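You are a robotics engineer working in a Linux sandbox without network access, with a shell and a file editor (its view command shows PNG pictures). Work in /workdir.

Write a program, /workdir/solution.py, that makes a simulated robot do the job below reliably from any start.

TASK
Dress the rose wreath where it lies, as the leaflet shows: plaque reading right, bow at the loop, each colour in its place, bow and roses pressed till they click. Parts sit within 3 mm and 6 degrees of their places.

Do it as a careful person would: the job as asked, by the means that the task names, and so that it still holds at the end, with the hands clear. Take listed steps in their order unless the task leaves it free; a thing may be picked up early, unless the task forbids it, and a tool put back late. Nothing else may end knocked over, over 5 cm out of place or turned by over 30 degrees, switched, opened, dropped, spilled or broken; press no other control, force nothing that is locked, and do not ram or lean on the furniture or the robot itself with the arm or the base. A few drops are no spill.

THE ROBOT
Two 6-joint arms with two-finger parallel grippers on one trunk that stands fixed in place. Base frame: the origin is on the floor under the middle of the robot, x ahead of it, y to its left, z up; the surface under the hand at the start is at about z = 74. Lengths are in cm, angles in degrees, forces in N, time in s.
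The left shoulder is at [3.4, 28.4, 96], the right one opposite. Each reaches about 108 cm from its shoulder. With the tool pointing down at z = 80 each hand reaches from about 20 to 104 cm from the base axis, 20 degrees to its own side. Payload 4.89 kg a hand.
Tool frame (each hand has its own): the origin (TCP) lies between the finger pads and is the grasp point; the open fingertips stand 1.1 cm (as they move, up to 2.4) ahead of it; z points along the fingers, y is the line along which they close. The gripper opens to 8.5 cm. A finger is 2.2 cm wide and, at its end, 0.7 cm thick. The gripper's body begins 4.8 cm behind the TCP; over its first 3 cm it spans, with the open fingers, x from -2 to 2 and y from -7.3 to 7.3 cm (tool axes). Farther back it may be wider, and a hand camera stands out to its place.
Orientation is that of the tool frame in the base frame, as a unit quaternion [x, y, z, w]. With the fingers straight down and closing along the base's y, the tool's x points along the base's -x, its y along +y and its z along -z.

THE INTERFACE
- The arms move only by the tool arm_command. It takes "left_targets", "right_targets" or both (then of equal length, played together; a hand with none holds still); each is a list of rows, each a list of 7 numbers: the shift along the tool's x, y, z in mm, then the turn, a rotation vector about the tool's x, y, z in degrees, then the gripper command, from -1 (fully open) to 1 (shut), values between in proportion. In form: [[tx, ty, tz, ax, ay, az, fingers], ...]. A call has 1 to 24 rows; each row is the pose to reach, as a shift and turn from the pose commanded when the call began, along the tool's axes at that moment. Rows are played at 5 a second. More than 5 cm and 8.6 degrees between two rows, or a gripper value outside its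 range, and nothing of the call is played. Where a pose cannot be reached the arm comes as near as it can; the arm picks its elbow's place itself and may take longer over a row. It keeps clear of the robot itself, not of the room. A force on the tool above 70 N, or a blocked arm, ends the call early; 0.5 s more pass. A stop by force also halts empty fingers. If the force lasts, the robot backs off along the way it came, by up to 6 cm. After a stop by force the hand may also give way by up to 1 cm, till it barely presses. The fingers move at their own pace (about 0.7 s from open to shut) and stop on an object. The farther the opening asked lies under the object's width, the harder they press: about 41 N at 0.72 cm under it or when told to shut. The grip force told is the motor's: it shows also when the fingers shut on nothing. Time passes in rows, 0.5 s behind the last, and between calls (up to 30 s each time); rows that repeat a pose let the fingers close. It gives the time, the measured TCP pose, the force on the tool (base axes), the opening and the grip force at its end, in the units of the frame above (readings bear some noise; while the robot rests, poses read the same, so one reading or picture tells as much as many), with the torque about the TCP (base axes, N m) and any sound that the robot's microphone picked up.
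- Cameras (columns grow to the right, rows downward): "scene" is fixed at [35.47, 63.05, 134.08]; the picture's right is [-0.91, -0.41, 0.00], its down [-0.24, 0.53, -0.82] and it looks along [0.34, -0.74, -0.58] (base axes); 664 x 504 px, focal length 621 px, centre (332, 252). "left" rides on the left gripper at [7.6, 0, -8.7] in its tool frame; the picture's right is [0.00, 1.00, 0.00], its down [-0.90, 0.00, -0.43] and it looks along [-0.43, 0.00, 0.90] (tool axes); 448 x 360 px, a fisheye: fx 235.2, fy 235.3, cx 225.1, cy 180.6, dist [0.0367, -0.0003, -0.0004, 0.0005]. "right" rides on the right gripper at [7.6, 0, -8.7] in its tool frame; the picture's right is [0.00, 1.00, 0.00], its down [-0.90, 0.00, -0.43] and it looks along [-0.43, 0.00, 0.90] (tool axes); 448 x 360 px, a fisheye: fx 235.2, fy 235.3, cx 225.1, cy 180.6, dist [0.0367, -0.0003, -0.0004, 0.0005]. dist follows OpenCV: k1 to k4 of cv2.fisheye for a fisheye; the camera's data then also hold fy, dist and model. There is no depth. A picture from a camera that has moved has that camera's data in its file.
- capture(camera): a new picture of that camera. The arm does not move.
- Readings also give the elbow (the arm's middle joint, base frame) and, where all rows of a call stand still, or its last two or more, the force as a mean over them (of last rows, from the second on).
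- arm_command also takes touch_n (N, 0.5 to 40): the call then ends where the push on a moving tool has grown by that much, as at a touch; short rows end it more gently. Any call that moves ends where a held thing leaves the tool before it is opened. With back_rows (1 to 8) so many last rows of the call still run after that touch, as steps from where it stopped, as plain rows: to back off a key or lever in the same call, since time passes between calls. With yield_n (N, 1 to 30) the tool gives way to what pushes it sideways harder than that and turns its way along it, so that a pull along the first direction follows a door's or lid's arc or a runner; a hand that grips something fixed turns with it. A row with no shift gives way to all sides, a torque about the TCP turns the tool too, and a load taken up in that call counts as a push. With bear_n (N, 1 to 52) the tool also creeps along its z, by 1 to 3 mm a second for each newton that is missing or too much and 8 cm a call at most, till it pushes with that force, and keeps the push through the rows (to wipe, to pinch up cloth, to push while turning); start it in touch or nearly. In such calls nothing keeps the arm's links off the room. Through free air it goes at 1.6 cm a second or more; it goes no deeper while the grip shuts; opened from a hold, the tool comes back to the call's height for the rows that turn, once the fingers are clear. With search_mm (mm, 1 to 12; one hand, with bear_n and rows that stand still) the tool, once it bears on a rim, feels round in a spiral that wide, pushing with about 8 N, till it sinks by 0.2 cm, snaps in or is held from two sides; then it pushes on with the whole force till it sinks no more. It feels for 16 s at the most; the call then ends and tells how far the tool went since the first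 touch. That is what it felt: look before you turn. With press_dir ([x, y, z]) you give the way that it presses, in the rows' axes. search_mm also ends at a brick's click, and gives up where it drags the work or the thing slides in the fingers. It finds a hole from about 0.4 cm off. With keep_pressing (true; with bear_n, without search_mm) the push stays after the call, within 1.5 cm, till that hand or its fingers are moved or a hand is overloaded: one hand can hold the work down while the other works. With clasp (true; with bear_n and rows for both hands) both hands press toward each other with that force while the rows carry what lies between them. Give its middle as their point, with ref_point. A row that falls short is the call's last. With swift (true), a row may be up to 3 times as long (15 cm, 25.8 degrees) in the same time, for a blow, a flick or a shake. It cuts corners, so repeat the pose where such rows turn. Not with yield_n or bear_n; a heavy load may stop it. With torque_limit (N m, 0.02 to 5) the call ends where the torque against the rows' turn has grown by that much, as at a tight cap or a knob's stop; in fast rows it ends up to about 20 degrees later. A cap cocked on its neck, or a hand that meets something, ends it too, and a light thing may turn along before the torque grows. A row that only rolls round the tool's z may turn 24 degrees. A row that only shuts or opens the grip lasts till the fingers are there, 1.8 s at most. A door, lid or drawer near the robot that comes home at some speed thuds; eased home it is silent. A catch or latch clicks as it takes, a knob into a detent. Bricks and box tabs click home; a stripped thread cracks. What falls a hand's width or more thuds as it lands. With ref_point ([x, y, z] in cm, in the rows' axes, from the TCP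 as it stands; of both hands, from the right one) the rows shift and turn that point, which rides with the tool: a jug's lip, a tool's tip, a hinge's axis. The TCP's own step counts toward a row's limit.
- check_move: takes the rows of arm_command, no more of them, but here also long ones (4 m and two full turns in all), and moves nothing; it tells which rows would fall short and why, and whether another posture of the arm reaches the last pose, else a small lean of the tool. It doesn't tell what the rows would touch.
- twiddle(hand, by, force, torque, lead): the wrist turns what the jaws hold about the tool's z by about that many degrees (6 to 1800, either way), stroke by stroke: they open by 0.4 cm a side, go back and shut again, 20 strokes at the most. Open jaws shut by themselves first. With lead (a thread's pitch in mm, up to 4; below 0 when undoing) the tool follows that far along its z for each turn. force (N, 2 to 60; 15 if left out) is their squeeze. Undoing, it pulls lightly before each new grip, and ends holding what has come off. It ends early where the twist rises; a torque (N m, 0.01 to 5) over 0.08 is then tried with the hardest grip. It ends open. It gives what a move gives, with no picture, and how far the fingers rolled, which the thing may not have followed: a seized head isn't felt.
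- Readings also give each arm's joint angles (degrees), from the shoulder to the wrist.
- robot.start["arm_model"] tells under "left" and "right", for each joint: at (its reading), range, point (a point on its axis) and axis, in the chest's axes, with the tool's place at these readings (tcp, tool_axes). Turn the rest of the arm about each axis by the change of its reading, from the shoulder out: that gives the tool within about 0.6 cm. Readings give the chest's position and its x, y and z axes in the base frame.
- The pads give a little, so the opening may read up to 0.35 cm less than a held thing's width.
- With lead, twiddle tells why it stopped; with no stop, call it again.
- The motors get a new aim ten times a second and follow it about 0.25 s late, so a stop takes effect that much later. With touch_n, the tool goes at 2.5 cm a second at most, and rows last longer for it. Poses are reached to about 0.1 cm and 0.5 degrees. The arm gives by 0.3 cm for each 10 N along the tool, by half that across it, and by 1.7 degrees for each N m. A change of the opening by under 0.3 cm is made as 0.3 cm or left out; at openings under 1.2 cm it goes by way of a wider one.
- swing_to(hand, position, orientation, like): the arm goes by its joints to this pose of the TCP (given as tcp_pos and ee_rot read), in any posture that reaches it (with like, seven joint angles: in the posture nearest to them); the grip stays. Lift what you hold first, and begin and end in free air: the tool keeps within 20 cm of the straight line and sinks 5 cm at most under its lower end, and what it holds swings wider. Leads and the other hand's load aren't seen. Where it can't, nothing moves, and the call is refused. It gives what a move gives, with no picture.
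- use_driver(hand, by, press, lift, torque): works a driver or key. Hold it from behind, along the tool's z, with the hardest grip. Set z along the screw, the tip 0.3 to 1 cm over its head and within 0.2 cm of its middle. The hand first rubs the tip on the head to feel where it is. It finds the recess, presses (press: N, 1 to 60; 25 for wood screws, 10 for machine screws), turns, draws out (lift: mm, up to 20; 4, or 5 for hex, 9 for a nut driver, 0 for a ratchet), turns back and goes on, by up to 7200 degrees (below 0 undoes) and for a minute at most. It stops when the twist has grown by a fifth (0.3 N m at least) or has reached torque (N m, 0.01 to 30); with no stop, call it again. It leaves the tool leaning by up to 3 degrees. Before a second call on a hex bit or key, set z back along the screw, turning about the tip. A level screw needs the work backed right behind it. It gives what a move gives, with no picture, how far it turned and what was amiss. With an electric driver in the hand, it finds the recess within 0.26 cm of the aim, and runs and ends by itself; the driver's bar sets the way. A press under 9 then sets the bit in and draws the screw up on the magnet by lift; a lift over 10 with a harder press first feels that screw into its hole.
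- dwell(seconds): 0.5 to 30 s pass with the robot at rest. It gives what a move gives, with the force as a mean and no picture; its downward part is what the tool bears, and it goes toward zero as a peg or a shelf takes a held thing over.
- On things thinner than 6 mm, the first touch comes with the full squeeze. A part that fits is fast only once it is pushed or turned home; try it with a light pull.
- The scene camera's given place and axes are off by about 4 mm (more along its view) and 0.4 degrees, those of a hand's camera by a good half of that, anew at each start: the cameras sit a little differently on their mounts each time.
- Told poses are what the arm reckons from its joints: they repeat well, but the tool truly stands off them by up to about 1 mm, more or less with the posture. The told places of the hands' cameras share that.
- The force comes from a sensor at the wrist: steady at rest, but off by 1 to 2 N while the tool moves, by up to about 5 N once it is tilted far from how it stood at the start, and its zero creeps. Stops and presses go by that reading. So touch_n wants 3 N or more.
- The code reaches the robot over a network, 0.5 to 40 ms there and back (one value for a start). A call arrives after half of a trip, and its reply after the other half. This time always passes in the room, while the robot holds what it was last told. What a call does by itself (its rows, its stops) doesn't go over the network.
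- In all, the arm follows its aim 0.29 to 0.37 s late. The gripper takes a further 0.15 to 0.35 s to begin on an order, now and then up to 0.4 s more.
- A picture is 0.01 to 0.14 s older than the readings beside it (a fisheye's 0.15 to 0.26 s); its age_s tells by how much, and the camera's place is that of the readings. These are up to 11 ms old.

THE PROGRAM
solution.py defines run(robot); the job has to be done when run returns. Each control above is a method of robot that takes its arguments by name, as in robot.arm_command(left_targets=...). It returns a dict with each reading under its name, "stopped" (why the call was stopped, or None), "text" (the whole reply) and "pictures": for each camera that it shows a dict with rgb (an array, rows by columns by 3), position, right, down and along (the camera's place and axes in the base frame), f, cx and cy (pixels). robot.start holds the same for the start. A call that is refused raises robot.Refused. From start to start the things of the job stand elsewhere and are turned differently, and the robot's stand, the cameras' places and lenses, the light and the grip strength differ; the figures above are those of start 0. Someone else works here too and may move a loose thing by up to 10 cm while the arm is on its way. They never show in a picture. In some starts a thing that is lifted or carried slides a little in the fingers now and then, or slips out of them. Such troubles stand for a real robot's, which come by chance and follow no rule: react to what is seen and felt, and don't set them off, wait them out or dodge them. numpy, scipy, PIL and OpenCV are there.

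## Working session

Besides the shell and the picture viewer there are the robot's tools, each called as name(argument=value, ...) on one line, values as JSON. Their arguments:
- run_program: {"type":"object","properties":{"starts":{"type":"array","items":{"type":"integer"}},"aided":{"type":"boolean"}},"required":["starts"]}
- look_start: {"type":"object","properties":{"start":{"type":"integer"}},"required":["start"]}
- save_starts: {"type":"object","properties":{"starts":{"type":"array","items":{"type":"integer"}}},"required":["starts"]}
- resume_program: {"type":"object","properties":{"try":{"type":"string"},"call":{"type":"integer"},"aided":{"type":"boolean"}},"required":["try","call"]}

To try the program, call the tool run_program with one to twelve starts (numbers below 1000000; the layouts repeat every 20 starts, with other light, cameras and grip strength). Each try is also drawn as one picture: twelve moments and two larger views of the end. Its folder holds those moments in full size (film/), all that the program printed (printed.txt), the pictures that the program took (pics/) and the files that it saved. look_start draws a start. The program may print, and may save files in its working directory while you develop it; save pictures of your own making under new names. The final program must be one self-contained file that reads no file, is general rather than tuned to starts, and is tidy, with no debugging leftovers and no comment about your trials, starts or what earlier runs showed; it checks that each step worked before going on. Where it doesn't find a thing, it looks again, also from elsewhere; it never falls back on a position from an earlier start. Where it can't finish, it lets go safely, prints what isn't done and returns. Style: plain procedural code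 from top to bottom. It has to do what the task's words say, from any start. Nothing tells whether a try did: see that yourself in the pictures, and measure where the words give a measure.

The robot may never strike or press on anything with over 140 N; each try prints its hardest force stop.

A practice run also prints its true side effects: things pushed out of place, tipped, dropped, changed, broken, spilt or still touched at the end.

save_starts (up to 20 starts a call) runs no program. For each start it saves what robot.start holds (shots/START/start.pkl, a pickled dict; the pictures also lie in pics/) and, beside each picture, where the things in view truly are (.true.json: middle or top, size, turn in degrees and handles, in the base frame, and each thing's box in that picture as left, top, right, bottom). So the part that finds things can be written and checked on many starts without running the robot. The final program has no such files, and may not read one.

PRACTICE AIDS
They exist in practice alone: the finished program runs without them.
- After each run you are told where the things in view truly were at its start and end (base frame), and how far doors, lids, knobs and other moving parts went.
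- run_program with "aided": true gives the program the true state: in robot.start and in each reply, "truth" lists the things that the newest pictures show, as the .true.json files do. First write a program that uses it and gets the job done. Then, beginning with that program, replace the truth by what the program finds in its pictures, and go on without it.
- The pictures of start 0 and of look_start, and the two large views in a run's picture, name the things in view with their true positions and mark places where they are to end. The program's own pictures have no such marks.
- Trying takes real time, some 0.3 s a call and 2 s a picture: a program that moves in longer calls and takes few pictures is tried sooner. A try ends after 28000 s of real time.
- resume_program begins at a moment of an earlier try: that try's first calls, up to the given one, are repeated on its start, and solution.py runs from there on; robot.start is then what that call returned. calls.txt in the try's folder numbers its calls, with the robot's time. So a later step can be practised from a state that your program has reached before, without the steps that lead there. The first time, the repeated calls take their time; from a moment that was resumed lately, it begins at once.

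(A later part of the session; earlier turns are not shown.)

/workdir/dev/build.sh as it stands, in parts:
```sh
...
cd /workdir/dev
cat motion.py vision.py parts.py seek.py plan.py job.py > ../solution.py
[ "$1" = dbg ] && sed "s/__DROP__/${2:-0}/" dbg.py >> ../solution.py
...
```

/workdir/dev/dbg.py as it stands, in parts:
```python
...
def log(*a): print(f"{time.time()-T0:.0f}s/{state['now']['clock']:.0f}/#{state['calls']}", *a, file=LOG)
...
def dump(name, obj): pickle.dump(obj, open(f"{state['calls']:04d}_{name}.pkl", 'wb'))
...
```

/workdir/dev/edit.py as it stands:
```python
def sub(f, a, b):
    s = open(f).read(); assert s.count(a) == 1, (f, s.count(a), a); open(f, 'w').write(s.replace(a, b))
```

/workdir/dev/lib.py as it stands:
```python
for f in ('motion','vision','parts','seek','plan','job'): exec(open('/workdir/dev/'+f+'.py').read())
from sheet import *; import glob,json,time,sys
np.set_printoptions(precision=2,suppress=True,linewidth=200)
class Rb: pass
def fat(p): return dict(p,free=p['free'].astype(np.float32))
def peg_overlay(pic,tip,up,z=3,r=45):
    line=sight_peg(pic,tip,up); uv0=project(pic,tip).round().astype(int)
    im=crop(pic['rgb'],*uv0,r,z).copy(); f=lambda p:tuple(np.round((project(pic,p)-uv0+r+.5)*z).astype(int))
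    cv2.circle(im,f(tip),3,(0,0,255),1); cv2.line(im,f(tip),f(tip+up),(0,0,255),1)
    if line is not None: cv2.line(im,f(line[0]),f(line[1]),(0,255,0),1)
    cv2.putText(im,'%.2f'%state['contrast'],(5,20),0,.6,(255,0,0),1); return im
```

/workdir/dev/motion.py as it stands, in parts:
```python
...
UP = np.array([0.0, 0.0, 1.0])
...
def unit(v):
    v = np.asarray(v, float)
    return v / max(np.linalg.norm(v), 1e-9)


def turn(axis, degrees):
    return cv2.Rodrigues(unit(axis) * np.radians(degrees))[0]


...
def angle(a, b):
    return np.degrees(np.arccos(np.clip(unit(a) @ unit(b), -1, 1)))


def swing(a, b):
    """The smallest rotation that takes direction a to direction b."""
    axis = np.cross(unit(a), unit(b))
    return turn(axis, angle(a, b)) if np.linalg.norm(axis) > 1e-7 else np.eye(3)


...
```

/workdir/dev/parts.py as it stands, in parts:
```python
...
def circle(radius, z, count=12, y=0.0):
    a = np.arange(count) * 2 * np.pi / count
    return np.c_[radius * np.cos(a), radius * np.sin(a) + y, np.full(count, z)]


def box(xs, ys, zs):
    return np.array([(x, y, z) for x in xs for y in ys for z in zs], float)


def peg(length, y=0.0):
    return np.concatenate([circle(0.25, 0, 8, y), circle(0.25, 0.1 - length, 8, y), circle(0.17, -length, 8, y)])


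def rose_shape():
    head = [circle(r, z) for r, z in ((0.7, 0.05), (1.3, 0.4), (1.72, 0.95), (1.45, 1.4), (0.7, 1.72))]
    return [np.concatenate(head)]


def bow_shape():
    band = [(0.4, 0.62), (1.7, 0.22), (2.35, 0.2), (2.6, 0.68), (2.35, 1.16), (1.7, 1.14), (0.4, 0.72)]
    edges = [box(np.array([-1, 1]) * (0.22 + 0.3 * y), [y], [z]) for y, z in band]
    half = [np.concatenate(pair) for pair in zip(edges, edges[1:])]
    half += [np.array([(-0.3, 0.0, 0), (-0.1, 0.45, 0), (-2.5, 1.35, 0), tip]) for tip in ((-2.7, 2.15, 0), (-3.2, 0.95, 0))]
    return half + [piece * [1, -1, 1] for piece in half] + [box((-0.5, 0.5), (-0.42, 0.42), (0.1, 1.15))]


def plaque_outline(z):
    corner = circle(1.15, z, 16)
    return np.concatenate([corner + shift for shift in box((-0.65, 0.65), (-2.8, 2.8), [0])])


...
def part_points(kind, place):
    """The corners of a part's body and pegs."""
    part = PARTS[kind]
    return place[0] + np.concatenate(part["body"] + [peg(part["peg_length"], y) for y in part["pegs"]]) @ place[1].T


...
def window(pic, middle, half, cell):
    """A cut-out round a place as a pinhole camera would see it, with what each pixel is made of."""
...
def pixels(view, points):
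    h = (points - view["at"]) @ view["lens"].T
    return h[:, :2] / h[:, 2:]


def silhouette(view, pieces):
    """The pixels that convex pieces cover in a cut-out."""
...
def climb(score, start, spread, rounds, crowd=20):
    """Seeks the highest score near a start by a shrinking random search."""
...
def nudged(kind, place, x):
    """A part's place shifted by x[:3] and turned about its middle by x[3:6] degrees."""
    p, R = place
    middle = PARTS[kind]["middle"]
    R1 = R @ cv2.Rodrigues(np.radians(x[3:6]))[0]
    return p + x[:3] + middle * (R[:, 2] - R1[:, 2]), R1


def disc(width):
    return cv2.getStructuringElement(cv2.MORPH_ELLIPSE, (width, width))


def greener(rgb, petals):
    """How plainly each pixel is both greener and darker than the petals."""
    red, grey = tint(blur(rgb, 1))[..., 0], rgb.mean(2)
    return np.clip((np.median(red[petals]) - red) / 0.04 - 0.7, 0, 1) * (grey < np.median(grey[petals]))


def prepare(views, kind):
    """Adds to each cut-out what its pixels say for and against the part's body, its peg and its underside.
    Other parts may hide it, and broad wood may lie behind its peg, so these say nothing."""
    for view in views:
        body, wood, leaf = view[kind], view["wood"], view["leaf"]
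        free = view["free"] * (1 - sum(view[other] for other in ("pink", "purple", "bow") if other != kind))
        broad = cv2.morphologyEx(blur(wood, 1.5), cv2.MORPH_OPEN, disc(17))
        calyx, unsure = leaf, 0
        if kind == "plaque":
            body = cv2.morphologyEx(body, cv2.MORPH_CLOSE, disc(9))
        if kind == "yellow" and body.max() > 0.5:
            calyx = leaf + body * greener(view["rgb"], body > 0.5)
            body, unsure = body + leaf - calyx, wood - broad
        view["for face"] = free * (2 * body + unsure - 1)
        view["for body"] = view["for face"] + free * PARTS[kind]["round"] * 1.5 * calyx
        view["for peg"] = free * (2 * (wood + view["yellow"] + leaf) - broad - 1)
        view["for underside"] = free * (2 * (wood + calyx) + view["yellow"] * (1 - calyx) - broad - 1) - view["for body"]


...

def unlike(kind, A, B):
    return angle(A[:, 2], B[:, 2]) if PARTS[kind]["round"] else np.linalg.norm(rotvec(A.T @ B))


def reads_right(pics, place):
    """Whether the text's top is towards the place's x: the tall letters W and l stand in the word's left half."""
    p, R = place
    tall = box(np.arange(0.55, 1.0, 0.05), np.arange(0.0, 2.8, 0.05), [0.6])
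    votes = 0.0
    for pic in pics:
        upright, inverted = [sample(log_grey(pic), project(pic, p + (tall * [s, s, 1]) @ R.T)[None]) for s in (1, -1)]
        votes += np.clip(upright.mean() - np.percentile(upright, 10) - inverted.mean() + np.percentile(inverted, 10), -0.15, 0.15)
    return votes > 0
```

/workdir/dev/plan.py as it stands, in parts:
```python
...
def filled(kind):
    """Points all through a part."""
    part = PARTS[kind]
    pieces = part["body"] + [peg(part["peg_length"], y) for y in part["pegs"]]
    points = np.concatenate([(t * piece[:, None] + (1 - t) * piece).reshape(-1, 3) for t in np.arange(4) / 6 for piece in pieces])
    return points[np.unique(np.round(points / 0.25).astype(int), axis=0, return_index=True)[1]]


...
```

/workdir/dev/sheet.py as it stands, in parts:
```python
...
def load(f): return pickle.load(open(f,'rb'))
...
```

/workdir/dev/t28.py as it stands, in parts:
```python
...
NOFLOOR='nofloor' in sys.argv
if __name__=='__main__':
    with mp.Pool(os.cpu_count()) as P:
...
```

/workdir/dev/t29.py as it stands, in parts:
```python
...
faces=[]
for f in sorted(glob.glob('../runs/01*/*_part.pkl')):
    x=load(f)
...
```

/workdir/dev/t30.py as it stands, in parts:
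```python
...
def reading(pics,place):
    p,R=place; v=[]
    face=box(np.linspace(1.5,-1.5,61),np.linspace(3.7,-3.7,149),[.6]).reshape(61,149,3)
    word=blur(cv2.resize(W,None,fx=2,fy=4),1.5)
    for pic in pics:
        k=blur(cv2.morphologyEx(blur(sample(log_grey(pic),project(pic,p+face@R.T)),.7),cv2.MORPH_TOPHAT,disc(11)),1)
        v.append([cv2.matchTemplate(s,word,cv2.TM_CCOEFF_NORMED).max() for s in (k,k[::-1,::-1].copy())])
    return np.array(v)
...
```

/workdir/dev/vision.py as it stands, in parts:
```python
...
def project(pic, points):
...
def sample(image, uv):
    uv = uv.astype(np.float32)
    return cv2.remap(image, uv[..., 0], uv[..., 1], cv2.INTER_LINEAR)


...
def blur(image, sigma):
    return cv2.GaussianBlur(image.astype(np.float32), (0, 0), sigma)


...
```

```bash
cd /workdir/dev; cp parts.py parts_v3.py; cat > t31.py <<'E'
# regression of plaque and bow fits
exec(open('lib.py').read())
import multiprocessing as mp, os
if 'old' in sys.argv: exec(open('parts_v3.py').read())
cv2.setNumThreads(1)
def centre(kind, place): return place[0] + place[1] @ {'bow': [-1.1, 0, .12]}.get(kind, [0, 0, -.1])
def fit(f):
    x=load(f); t=x['truth']; kind=x['kind'] if 'old' in sys.argv else x['kind'].replace('wood','plaque')
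    pl,q=fit_part([fat(p) for p in x['pics']],kind,x['guess']); R=pl[1]
    dy=(np.degrees(np.arctan2(-R[1,1],-R[0,1]))-t['yaw']+180)%360-180
    if t['tilt']>100 and kind!='bow': dy=(dy+90)%180-90
    return f,kind.replace('wood','plaque'),centre(kind,pl)-t['centre'],angle(R[:,2],UP),t['tilt'],dy,q
if __name__=='__main__':
    if not os.path.exists('/tmp/pl.pkl') or 'relist' in sys.argv:
        L={}
        for f in sorted(glob.glob('../runs/01*/*_part.pkl')):
            x=load(f); t=x['truth']
            if x['kind'] in('plaque','wood','bow') and t and np.linalg.norm((np.array(t['centre'])-x['guess'])[:2])<3 and t['centre'][2]<79:
                L.setdefault((f.split('/')[2],x['kind'],tuple(np.round(np.array(t['centre'])[:2]/1.5)),round(t['tilt']/10)),(f,x['kind']))
        pickle.dump(list(L.values()),open('/tmp/pl.pkl','wb'))
    L=load('/tmp/pl.pkl')
    with mp.Pool(2) as P: res=P.map(fit,[f for f,k in L if k!='bow']+[f for f,k in L if k=='bow'][::(3 if 'bow' in sys.argv else 999)],1)
    for k in('plaque','bow'):
        r=[x for x in res if x[1]==k and abs(x[3]-x[4])<10]
        print(k,len(r),'mean',np.mean([x[2] for x in r],0),'rms',np.sqrt(np.mean([x[2]**2 for x in r],0)),'tilt %.1f'%np.sqrt(np.mean([(x[3]-x[4])**2 for x in r])),'yaw %.1f'%np.median([abs(x[5]) for x in r]),'q',np.percentile([x[6] for x in r],[0,10,50]))
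    for x in res:
        if abs(x[3]-x[4])>7 or np.abs(x[2]).max()>.35 or abs(x[5])>4: print(x[0][8:-9],x[1],x[2],'%.0f/%.0f dy %.0f q%.2f'%x[3:])
E
python3 t31.py old bow
cat > /tmp/e.py <<'E'
from edit import sub
s=open('parts.py').read()
a=s.index("def plaque_outline"); b=s.index("PALM = ")
s=s[:a]+'''def plaque_outline(z, inset=0.0):
    corner = circle(1.15 - inset, z, 16)
    return np.concatenate([corner + shift for shift in box((-0.65, 0.65), (-2.8, 2.8), [0])])


# "body" shows the colour that the part goes by, "wood" is the rest of it.
ROSE = dict(body=rose_shape(), wood=[peg(1.0), circle(0.8, 0)], pegs=[0.0], peg_length=1.0, middle=0.9, top=1.8,
            lies_at=51, radius=1.75, blob=0.9, round=True)
BOW = dict(body=bow_shape(), wood=[peg(1.0)], pegs=[0.0], peg_length=1.0, middle=0.6, top=1.2,
           lies_at=58, radius=3.2, blob=1.0, round=False)
PLAQUE = dict(body=[plaque_outline(0.6)], wood=[np.r_[plaque_outline(0), plaque_outline(0.6)], peg(0.8, 2.4), peg(0.8, -2.4)],
              pegs=[2.4, -2.4], peg_length=0.8, middle=0.5, top=0.6, lies_at=27, radius=4.1, blob=1.5, round=False)
PARTS = {"pink": ROSE, "yellow": ROSE, "purple": ROSE, "bow": BOW, "plaque": PLAQUE}
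for shape in PARTS.values():
    shape["outward"] = [np.array([unit(v) for v in piece - piece.mean(0)]) for piece in shape["body"]]

# What is printed in white on the plaque: a border, and a word whose characters here stand for 0.1 by 0.2 cm.
BORDER = np.r_[box((-1.54, 1.54), np.linspace(-2.8, 2.8, 20), [0.6]), box(np.linspace(-0.7, 0.7, 8), (-3.7, 3.7), [0.6])]
WORD = ["     +####+++##+                                                  ",
        "   ####+     +##                                                  ",
        " +###        ###        +++#+        +###                         ",
        "+##+   +++  +###    +      ##+      +###                          ",
        "###     +#+ ###   ###+     ##+      ##+   ++                     +",
        "##+     +# +##   ####      ## +#+++##+ +##+++##+++  +++++ +#+ +##+",
        "+##+  +++ +##   ####      ##++#+  ##+ +##   ##+ +++++ +#+ ++ +#+  ",
        "  ++++    ##+ +####    +###  ##  +##++###  +##   +##  ++ +#  ##   ",
        "         +##++#+ +#++####+    ++   +   +++                        ",
        "          +#+                                                     "]

'''+s[b:]
s=s.replace('''    """The corners of a part's body and pegs."""
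    part = PARTS[kind]
    return place[0] + np.concatenate(part["body"] + [peg(part["peg_length"], y) for y in part["pegs"]]) @ place[1].T
''','''    """The corners of a part."""
    return place[0] + np.concatenate(PARTS[kind]["body"] + PARTS[kind]["wood"]) @ place[1].T
''')
a=s.index("def prepare("); b=s.index("def unlike(")
s=s[:a]+'''def white_lines(rgb):
    return cv2.morphologyEx(np.log(blur(rgb.mean(2), 0.7) + 12), cv2.MORPH_TOPHAT, disc(11))


def prepare(views, kind):
    """Adds to each cut-out what its pixels say for and against the part's face, body, wood and underside.
    Other parts may hide it, and broad wood may lie behind a peg, so these say nothing."""
    for view in views:
        body, wood, leaf = view[kind], view["wood"], view["leaf"]
        free = view["free"] * (1 - sum(view[other] for other in ("pink", "purple", "bow") if other != kind))
        broad = cv2.morphologyEx(blur(wood, 1.5), cv2.MORPH_OPEN, disc(17))
        calyx, unsure = leaf, 0
        if kind == "plaque":
            body, broad = cv2.morphologyEx(body, cv2.MORPH_CLOSE, disc(9)), 0
            view["for border"] = view["free"] * np.minimum(blur(white_lines(view["rgb"]), 1.3), 0.25) * cv2.dilate(body, disc(5))
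        if kind == "yellow" and body.max() > 0.5:
            calyx = leaf + body * greener(view["rgb"], body > 0.5)
            body, unsure = body + leaf - calyx, wood - broad
        view["for face"] = free * (2 * body + unsure - 1)
        view["for body"] = view["for face"] + free * PARTS[kind]["round"] * 1.5 * calyx
        view["for wood"] = free * (2 * (wood + view["yellow"] + (kind != "plaque") * leaf) - broad - 1)
        view["for underside"] = free * (2 * (wood + calyx) + view["yellow"] * (1 - calyx) - broad - 1) - view["for body"]


def outlines(view, kind, place, swell=0.0):
    """The pixels of the part's body and of its wood, and how squarely its face is seen. Swell allows for blurred colours."""
    (p, R), part = place, PARTS[kind]
    facing = unit(view["at"] - p - part["middle"] * R[:, 2]) @ R[:, 2]
    body = [p + (piece + swell * outward) @ R.T for piece, outward in zip(part["body"], part["outward"])]
    return (silhouette(view, [] if kind == "plaque" and facing < 0 else body) > 0,
            silhouette(view, [p + piece @ R.T for piece in part["wood"]]) > 0, facing)


import os; BW=float(os.environ.get('BW',120)); SW=float(os.environ.get('SW',1))
def agreement(views, kind, place, swell=0.0):
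    """How well the part at this place explains the cut-outs, in pixels."""
    total = 0.0
    for view in views:
        body, wood, facing = outlines(view, kind, place, swell)
        total += view["for face" if facing > 0.5 else "for body"][body].sum() + (SW if kind == "plaque" else 1) * view["for wood"][wood & ~body].sum()
        if facing < 0:
            total += view["for underside"][wood & body].sum()
        elif kind == "plaque":
            total += BW * facing * sample(view["for border"], pixels(view, place[0] + BORDER @ place[1].T)[None]).sum()
    return total


def likeness(view, kind, place):
    """The share of the part's visible outline that has the part's colours, and the share that is visible."""
    body, wood, facing = outlines(view, kind, place)
    mask, votes = (body, view["for body"]) if facing > 0.15 else (body | wood, np.maximum(view["for body"], view["for wood"]))
    seen = view["free"][mask].sum()
    return 0.5 + 0.5 * votes[mask].sum() / max(seen, 1), seen / max(mask.sum(), 1)


def blob_middle(pics, colours, guess, radius):
    """The place where the lines of sight to these colours meet."""
    for _ in range(3):
        A, b = 0.02 * np.eye(3), 0.02 * guess
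        for pic in pics:
            view = window(pic, guess, radius + 1.5, 0.12)
            weight = cv2.erode(sum(view[colour] for colour in colours) * view["free"], np.ones((2, 2), np.uint8))
            rows, columns = np.indices(weight.shape)
            weight = weight * (np.hypot(rows - len(rows) // 2, columns - len(rows) // 2) < (radius + 1.2) / 0.12)
            if weight.sum() > 25:
                ray = unit(np.linalg.solve(view["lens"], [(weight * columns).sum(), (weight * rows).sum(), weight.sum()]))
                across = np.eye(3) - np.outer(ray, ray)
                A, b = A + across, b + across @ pic["at"]
        guess = np.linalg.solve(A, b)
    return guess


def attitudes(kind, tilts):
    """A spread of ways in which the part may lie, within this range of tilts."""
    count = 80 if PARTS[kind]["round"] else 60
    z = 1 - (np.arange(count) + 0.5) * 2 / count
    ups = np.c_[np.sqrt(1 - z * z) * np.cos(2.4 * np.arange(count)), np.sqrt(1 - z * z) * np.sin(2.4 * np.arange(count)), z]
    yaws = [0] if PARTS[kind]["round"] else np.arange(0, 360 if kind == "bow" else 180, 20)
    return [swing(UP, up) @ turn(UP, yaw) for up in ups if tilts[0] <= angle(up, UP) <= tilts[1] for yaw in yaws]


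def fit_shape(pics, kind, guess, colours, tilts):
    """The part's place and axes from pictures taken from several sides, and how well they fit (0 to 1).
    A part that seems nearly level is taken to be level."""
    part = PARTS[kind]
    middle = blob_middle(pics, colours, guess, part["radius"])
    views = [window(pic, middle, part["radius"] + 1.3, 0.06) for pic in pics]
    prepare(views, kind)
    heart = np.array([-0.65 if kind == "bow" else 0, 0, part["middle"]])
    places = [(middle - R @ heart, R) for R in attitudes(kind, tilts)]
    places.sort(key=lambda place: -agreement(views, kind, place))
    spin = 0 if part["round"] else 1
    results = []
    for place in places:
        if len(results) < 5 and all(unlike(kind, place[1], R) > 35 for _, _, R in results):
            score, x = climb(lambda x: agreement(views, kind, nudged(kind, place, x)), np.zeros(6),
                             [0.2, 0.2, 0.2, 9, 9, 9 * spin], 9, 16)
            results.append((score * (1 + 0.04 * place[1][2, 2]), nudged(kind, place, x), place[1]))
    place = max(results, key=lambda result: result[0])[1]
    _, x = climb(lambda x: agreement(views, kind, nudged(kind, place, x), x[6]), np.zeros(7),
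                 [0.1, 0.1, 0.15, 4, 4, 3 * spin, 0.06], 25, 24)
    place = nudged(kind, place, x)
    up = place[1][:, 2]
    if abs(up[2]) > (0.9 if part["round"] else 0.993):
        level = swing(up, np.sign(up[2]) * UP) @ place[1]
        place = place[0] + part["middle"] * (up - level[:, 2]), level
        _, x = climb(lambda x: agreement(views, kind, nudged(kind, place, x), x[6]), np.zeros(7),
                     [0.12, 0.12, 0.12, 0, 0, 1.5 * spin, 0.06], 15)
        place = nudged(kind, place, x)
    return place, np.median([likeness(view, kind, place)[0] for view in views])


def fit_part(pics, kind, guess):
    """As fit_shape. The plaque is sought by its face first, then by its wood too, and its x goes to the top of its word."""
    if kind != "plaque":
        return fit_shape(pics, kind, guess, [kind], (0, 180))
    fit = fit_shape(pics, kind, guess, ["plaque"], (0, 78))
    if max(reading(pics, fit[0])) < 0.5:
        fit = max(fit, fit_shape(pics, kind, guess, ["plaque", "wood"], (70, 180)), key=lambda option: option[1])
    (p, R), quality = fit
    return (p, R @ turn(UP, 180 * np.argmax(reading(pics, (p, R))))), quality


'''+s[b:]
a=s.index("def reads_right(")
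s=s[:a]+'''def reading(pics, place):
    """How well the plaque at this place shows its word upright and how well upside down (0 to 1)."""
    p, R = place
    face = box(np.linspace(1.5, -1.5, 61), np.linspace(3.7, -3.7, 149), [0.6]).reshape(61, 149, 3)
    word = blur(cv2.resize(np.float32([[" +#".index(c) for c in line] for line in WORD]), None, fx=2, fy=4), 1.5)
    inks = [blur(white_lines(sample(pic["rgb"], project(pic, p + face @ R.T))), 1) for pic in pics]
    return [np.mean([cv2.matchTemplate(ink[::way, ::way].copy(), word, cv2.TM_CCOEFF_NORMED).max() for ink in inks])
            for way in (1, -1)]
'''
open('parts.py','w').write(s)
sub('plan.py','''    part = PARTS[kind]
    pieces = part["body"] + [peg(part["peg_length"], y) for y in part["pegs"]]
''','''    pieces = PARTS[kind]["body"] + PARTS[kind]["wood"]
''')
E
PYTHONPATH=. python3 /tmp/e.py; time python3 t31.py bow; python3 t28.py
```

```text
plaque 65 mean [-0.02 -0.02  0.08] rms [0.07 0.07 0.1 ] tilt 2.1 yaw 0.3 q [0.62 0.73 0.83]
bow 28 mean [-0.01  0.    0.09] rms [0.08 0.07 0.1 ] tilt 1.1 yaw 0.3 q [0.64 0.78 0.94]
016_start4/0057 plaque [-0.07 -0.08  0.14] 61/53 dy 0 q0.66
017_start13/0097 plaque [-0.25 -0.13  0.3 ] 0/28 dy -180 q0.73
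017_start13/0279 plaque [-0.06 -0.04  0.33] 13/34 dy -0 q0.73
017_start13/0373 plaque [ 0.14 -0.13  0.06] 47/36 dy -1 q0.73
017_start13/2168 plaque [ 0.01 -0.11  0.03] 27/26 dy -179 q0.77
017_start14/0037 plaque [-0.07 -0.11  0.05] 0/0 dy -180 q0.80
017_start14/0057 plaque [0.02 0.04 0.1 ] 17/21 dy 180 q0.73
017_start16/0037 plaque [ 0.05 -0.09  0.06] 0/0 dy 179 q0.82
017_start19/0037 plaque [ 0.03 -0.09  0.32] 30/27 dy 179 q0.79
plaque 68 mean [-0.01 -0.02  0.03] rms [0.06 0.06 0.07] tilt 1.7 yaw 0.3 q [0.58 0.72 0.83]
bow 28 mean [-0.01  0.    0.09] rms [0.08 0.07 0.1 ] tilt 1.1 yaw 0.3 q [0.76 0.82 0.94]
upright pink 19 rms [0.05 0.06 0.12] tilt rms 0.0 qmin 0.97
upright yellow 16 rms [0.07 0.08 0.17] tilt rms 0.0 qmin 0.90
upright purple 9 rms [0.05 0.08 0.07] tilt rms 0.0 qmin 0.92
tilted pink 26 rms [0.11 0.07 0.08] tilt rms 2.4 qmin 0.90
tilted yellow 25 rms [0.08 0.08 0.11] tilt rms 3.9 qmin 0.80
tilted purple 22 rms [0.06 0.07 0.05] tilt rms 3.6 qmin 0.73
upside pink 3 rms [0.1  0.09 0.11] tilt rms 0.0 qmin 0.97
upside yellow 12 rms [0.11 0.05 0.35] tilt rms 0.0 qmin 0.95
upside purple 6 rms [0.07 0.04 0.09] tilt rms 0.0 qmin 0.83
016_start4/0512_part.pkl yellow [ 0.05 -0.05 -1.17] 180/180 q0.98
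real	0m55.984s
user	1m48.661s
sys	0m0.700s
```

```bash
cd /workdir/dev; wc -l *.py; cat build.sh; cat motion.py
```

```text
    75 base.py
    86 dbg.py
    15 e1.py
    41 e2.py
    47 e3.py
    34 e4.py
    60 e5.py
    47 e6.py
    25 e7.py
    22 e8.py
     2 edit.py
   470 job.py
   468 job_v2.py
    11 lib.py
   173 motion.py
   325 parts.py
   278 parts_v2.py
   297 parts_v3.py
   209 plan.py
   175 plan_v2.py
   103 seek.py
    10 sheet.py
    20 stats.py
    29 t1.py
    13 t10.py
    22 t11.py
    42 t12.py
    20 t13.py
    14 t14.py
    10 t15.py
     9 t16.py
    13 t17.py
    19 t18.py
    12 t19.py
    27 t2.py
     8 t20.py
    16 t21.py
    19 t22.py
    11 t23.py
    19 t24.py
    20 t25.py
     9 t26.py
    15 t27.py
    34 t28.py
    14 t29.py
    23 t3.py
    32 t30.py
    27 t31.py
    12 t4.py
    17 t5.py
    40 t6.py
    32 t7.py
    20 t8.py
    17 t9.py
   128 vision.py
  3736 total
#!/bin/bash
cd /workdir/dev
cat motion.py vision.py parts.py seek.py plan.py job.py > ../solution.py
[ "$1" = dbg ] && sed "s/__DROP__/${2:-0}/" dbg.py >> ../solution.py
python3 -m py_compile ../solution.py && wc -l ../solution.py
import functools
import itertools

import numpy as np
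import cv2
from scipy.optimize import least_squares
from scipy.spatial.transform import Rotation as Rot

HANDS = ("left", "right")
SIDE = {"left": 1.0, "right": -1.0}
OTHER = {"left": "right", "right": "left"}
UP = np.array([0.0, 0.0, 1.0])
DOWN = np.diag([-1.0, 1.0, -1.0])
CAMERA_AT = np.array([7.6, 0.0, -8.7])
JOINTS = [0, 1, 3, 4, 5, 6]
MAX_CALLS = 2500

state = {}


class Trouble(Exception):
    """A step did not work out; the caller may try again."""


class GiveUp(Exception):
    """The job cannot be carried on."""


def unit(v):
    v = np.asarray(v, float)
    return v / max(np.linalg.norm(v), 1e-9)


def turn(axis, degrees):
    return cv2.Rodrigues(unit(axis) * np.radians(degrees))[0]


def rotvec(R):
    return Rot.from_matrix(R).as_rotvec(degrees=True)


def angle(a, b):
    return np.degrees(np.arccos(np.clip(unit(a) @ unit(b), -1, 1)))


def swing(a, b):
    """The smallest rotation that takes direction a to direction b."""
    axis = np.cross(unit(a), unit(b))
    return turn(axis, angle(a, b)) if np.linalg.norm(axis) > 1e-7 else np.eye(3)


def tip_ahead(opening):
    """How far the fingertips stand ahead of the TCP at this opening."""
    return 2.4 - 5.715 + np.sqrt(5.715 ** 2 - (opening / 2 - 0.6) ** 2)


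def pose(hand):
    now = state["now"]
    return np.array(now[hand + "_tcp_pos"]), Rot.from_quat(now[hand + "_ee_rot"]).as_matrix()


def joints(hand):
    return np.array(state["now"][hand + "_joint angles"])[JOINTS]


def forward(hand, q):
    """Tool place and axes, joint axes and joint points for these joint angles."""
    model = state["arms"][hand]
    R, t, axes, points = state["chest_axes"], state["chest"], [], []
    for j, a in zip(JOINTS, q):
        axis, point = np.array(model["axis"][j]), np.array(model["point"][j])
        axes.append(R @ axis)
        points.append(R @ point + t)
        step = turn(axis, a - model["at"][j])
        R, t = R @ step, t + R @ (point - step @ point)
    return R @ model["tcp"] + t, R @ np.array(model["tool_axes"]).T, np.array(axes), np.array(points)


def inverse(hand, p, R, q=None):
    """Joint angles for a pose, in the arm's usual posture; None where there are none."""
    q = np.array(state["rest"][hand] if q is None else q, float)
    for _ in range(40):
        p0, R0, axes, points = forward(hand, q)
        error = np.r_[(p - p0) / 20, cv2.Rodrigues(R @ R0.T)[0].ravel()]
        if np.abs(error).max() < 2e-3:
            q[5] = (q[5] + 180) % 360 - 180
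            return q
        J = np.vstack([np.cross(axes, p0 - points).T / 20, axes.T])
        step = np.linalg.solve(J.T @ J + 1e-3 * np.eye(6), J.T @ error)
        q += np.degrees(step * min(1.0, 0.5 / np.abs(step).max()))
    return None


def call(control, **arguments):
    state["calls"] += 1
    if state["calls"] > MAX_CALLS:
        raise GiveUp("too many attempts")
    reply = getattr(state["robot"], control)(**arguments)
    state["heard"] += str(reply.get("heard", ""))
    if "left_tcp_pos" in reply:
        state["now"] = reply
    return reply


def row(hand, shift=(0, 0, 0), spin=(0, 0, 0)):
    fingers = np.clip(1 - state["opening"][hand] / 4.25, -1, 1)
    return [float(v) for v in (*(10 * np.asarray(shift, float)), *spin, fingers)]


def route(hand, goal):
    """A function of 0..1 that gives the poses on the way to a goal, and its length and turn.
    The wrist rolls the way that keeps it within its range."""
    (p0, R0), (p1, R1) = pose(hand), goal
    lean = rotvec(swing(R0[:, 2], R1[:, 2]))
    leaned = Rot.from_rotvec(lean, degrees=True).as_matrix() @ R0
    roll = rotvec(leaned.T @ R1)[2]
    q = inverse(hand, p1, R1, joints(hand)) if abs(roll) > 15 else None
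    if q is not None:
        _, R, axes, _ = forward(hand, q)
        needed = (q[5] - joints(hand)[5]) * np.sign(axes[5] @ R[:, 2])
        roll += 360 * np.round((needed - roll) / 360)

    def at(s):
        return p0 + s * (p1 - p0), Rot.from_rotvec(s * lean, degrees=True).as_matrix() @ R0 @ turn(UP, s * roll)
    return at, np.linalg.norm(p1 - p0), np.hypot(np.linalg.norm(lean), roll)


def move(goals, opening=None, step=4.5, settle=1, **options):
    """Moves one or both hands along straight lines to their goals (place, axes)."""
    state["opening"].update(opening or {})
    routes = {hand: route(hand, goal) for hand, goal in goals.items()}
    count = max(int(np.ceil(max(length / step, spin / 7.8, 1))) for _, length, spin in routes.values())
    for first in range(0, count, 20):
        last = min(count, first + 20)
        rows = {}
        for hand, (at, _, _) in routes.items():
            p0, R0 = at(first / count)
            stops = [at(i / count) for i in range(first + 1, last + 1)] + [at(1.0)] * (settle if last == count else 0)
            rows[hand + "_targets"] = [row(hand, R0.T @ (p - p0), rotvec(R0.T @ R)) for p, R in stops]
        reply = call("arm_command", **rows, **options)
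        if reply["stopped"]:
            return reply
    return reply


def miss(goals):
    """How far the hands are from their goals, in cm; ten degrees count as one."""
    return max(max(np.linalg.norm(p - pose(hand)[0]), np.linalg.norm(rotvec(pose(hand)[1].T @ R)) / 10)
               for hand, (p, R) in goals.items())


def go(goals, opening=None, step=4.5, settle=1, within=0.6):
    """A move through free air, corrected once if need be, and checked for having arrived."""
    reply = move(goals, opening, step, settle)
    if not reply["stopped"] and within < miss(goals) < 2.5:
        reply = move(goals, None, step, settle)
    if reply["stopped"] or miss(goals) > max(within, 1.0):
        raise Trouble(f"a hand did not get to its goal ({reply['stopped'] or 'out of reach'})")


def set_opening(hand, opening):
    state["opening"][hand] = opening
    return call("arm_command", **{hand + "_targets": [row(hand)]})


def begin(robot):
    start = robot.start
    state.update(robot=robot, now=start, calls=0, heard="", arms=start["arm_model"],
                 chest=np.array(start["chest position"]), chest_axes=np.array(start["chest axes"]).T,
                 opening={hand: min(8.5, start[hand + "_opening"]) for hand in HANDS})
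    state.update(ring={}, done=[], loose=[], tried=[], snags=[], load={hand: None for hand in HANDS},
                 fix={hand: np.zeros(6) for hand in HANDS}, cast={hand: np.zeros(2) for hand in HANDS})
    state.update(rest={hand: joints(hand) for hand in HANDS}, home={hand: pose(hand) for hand in HANDS})
```

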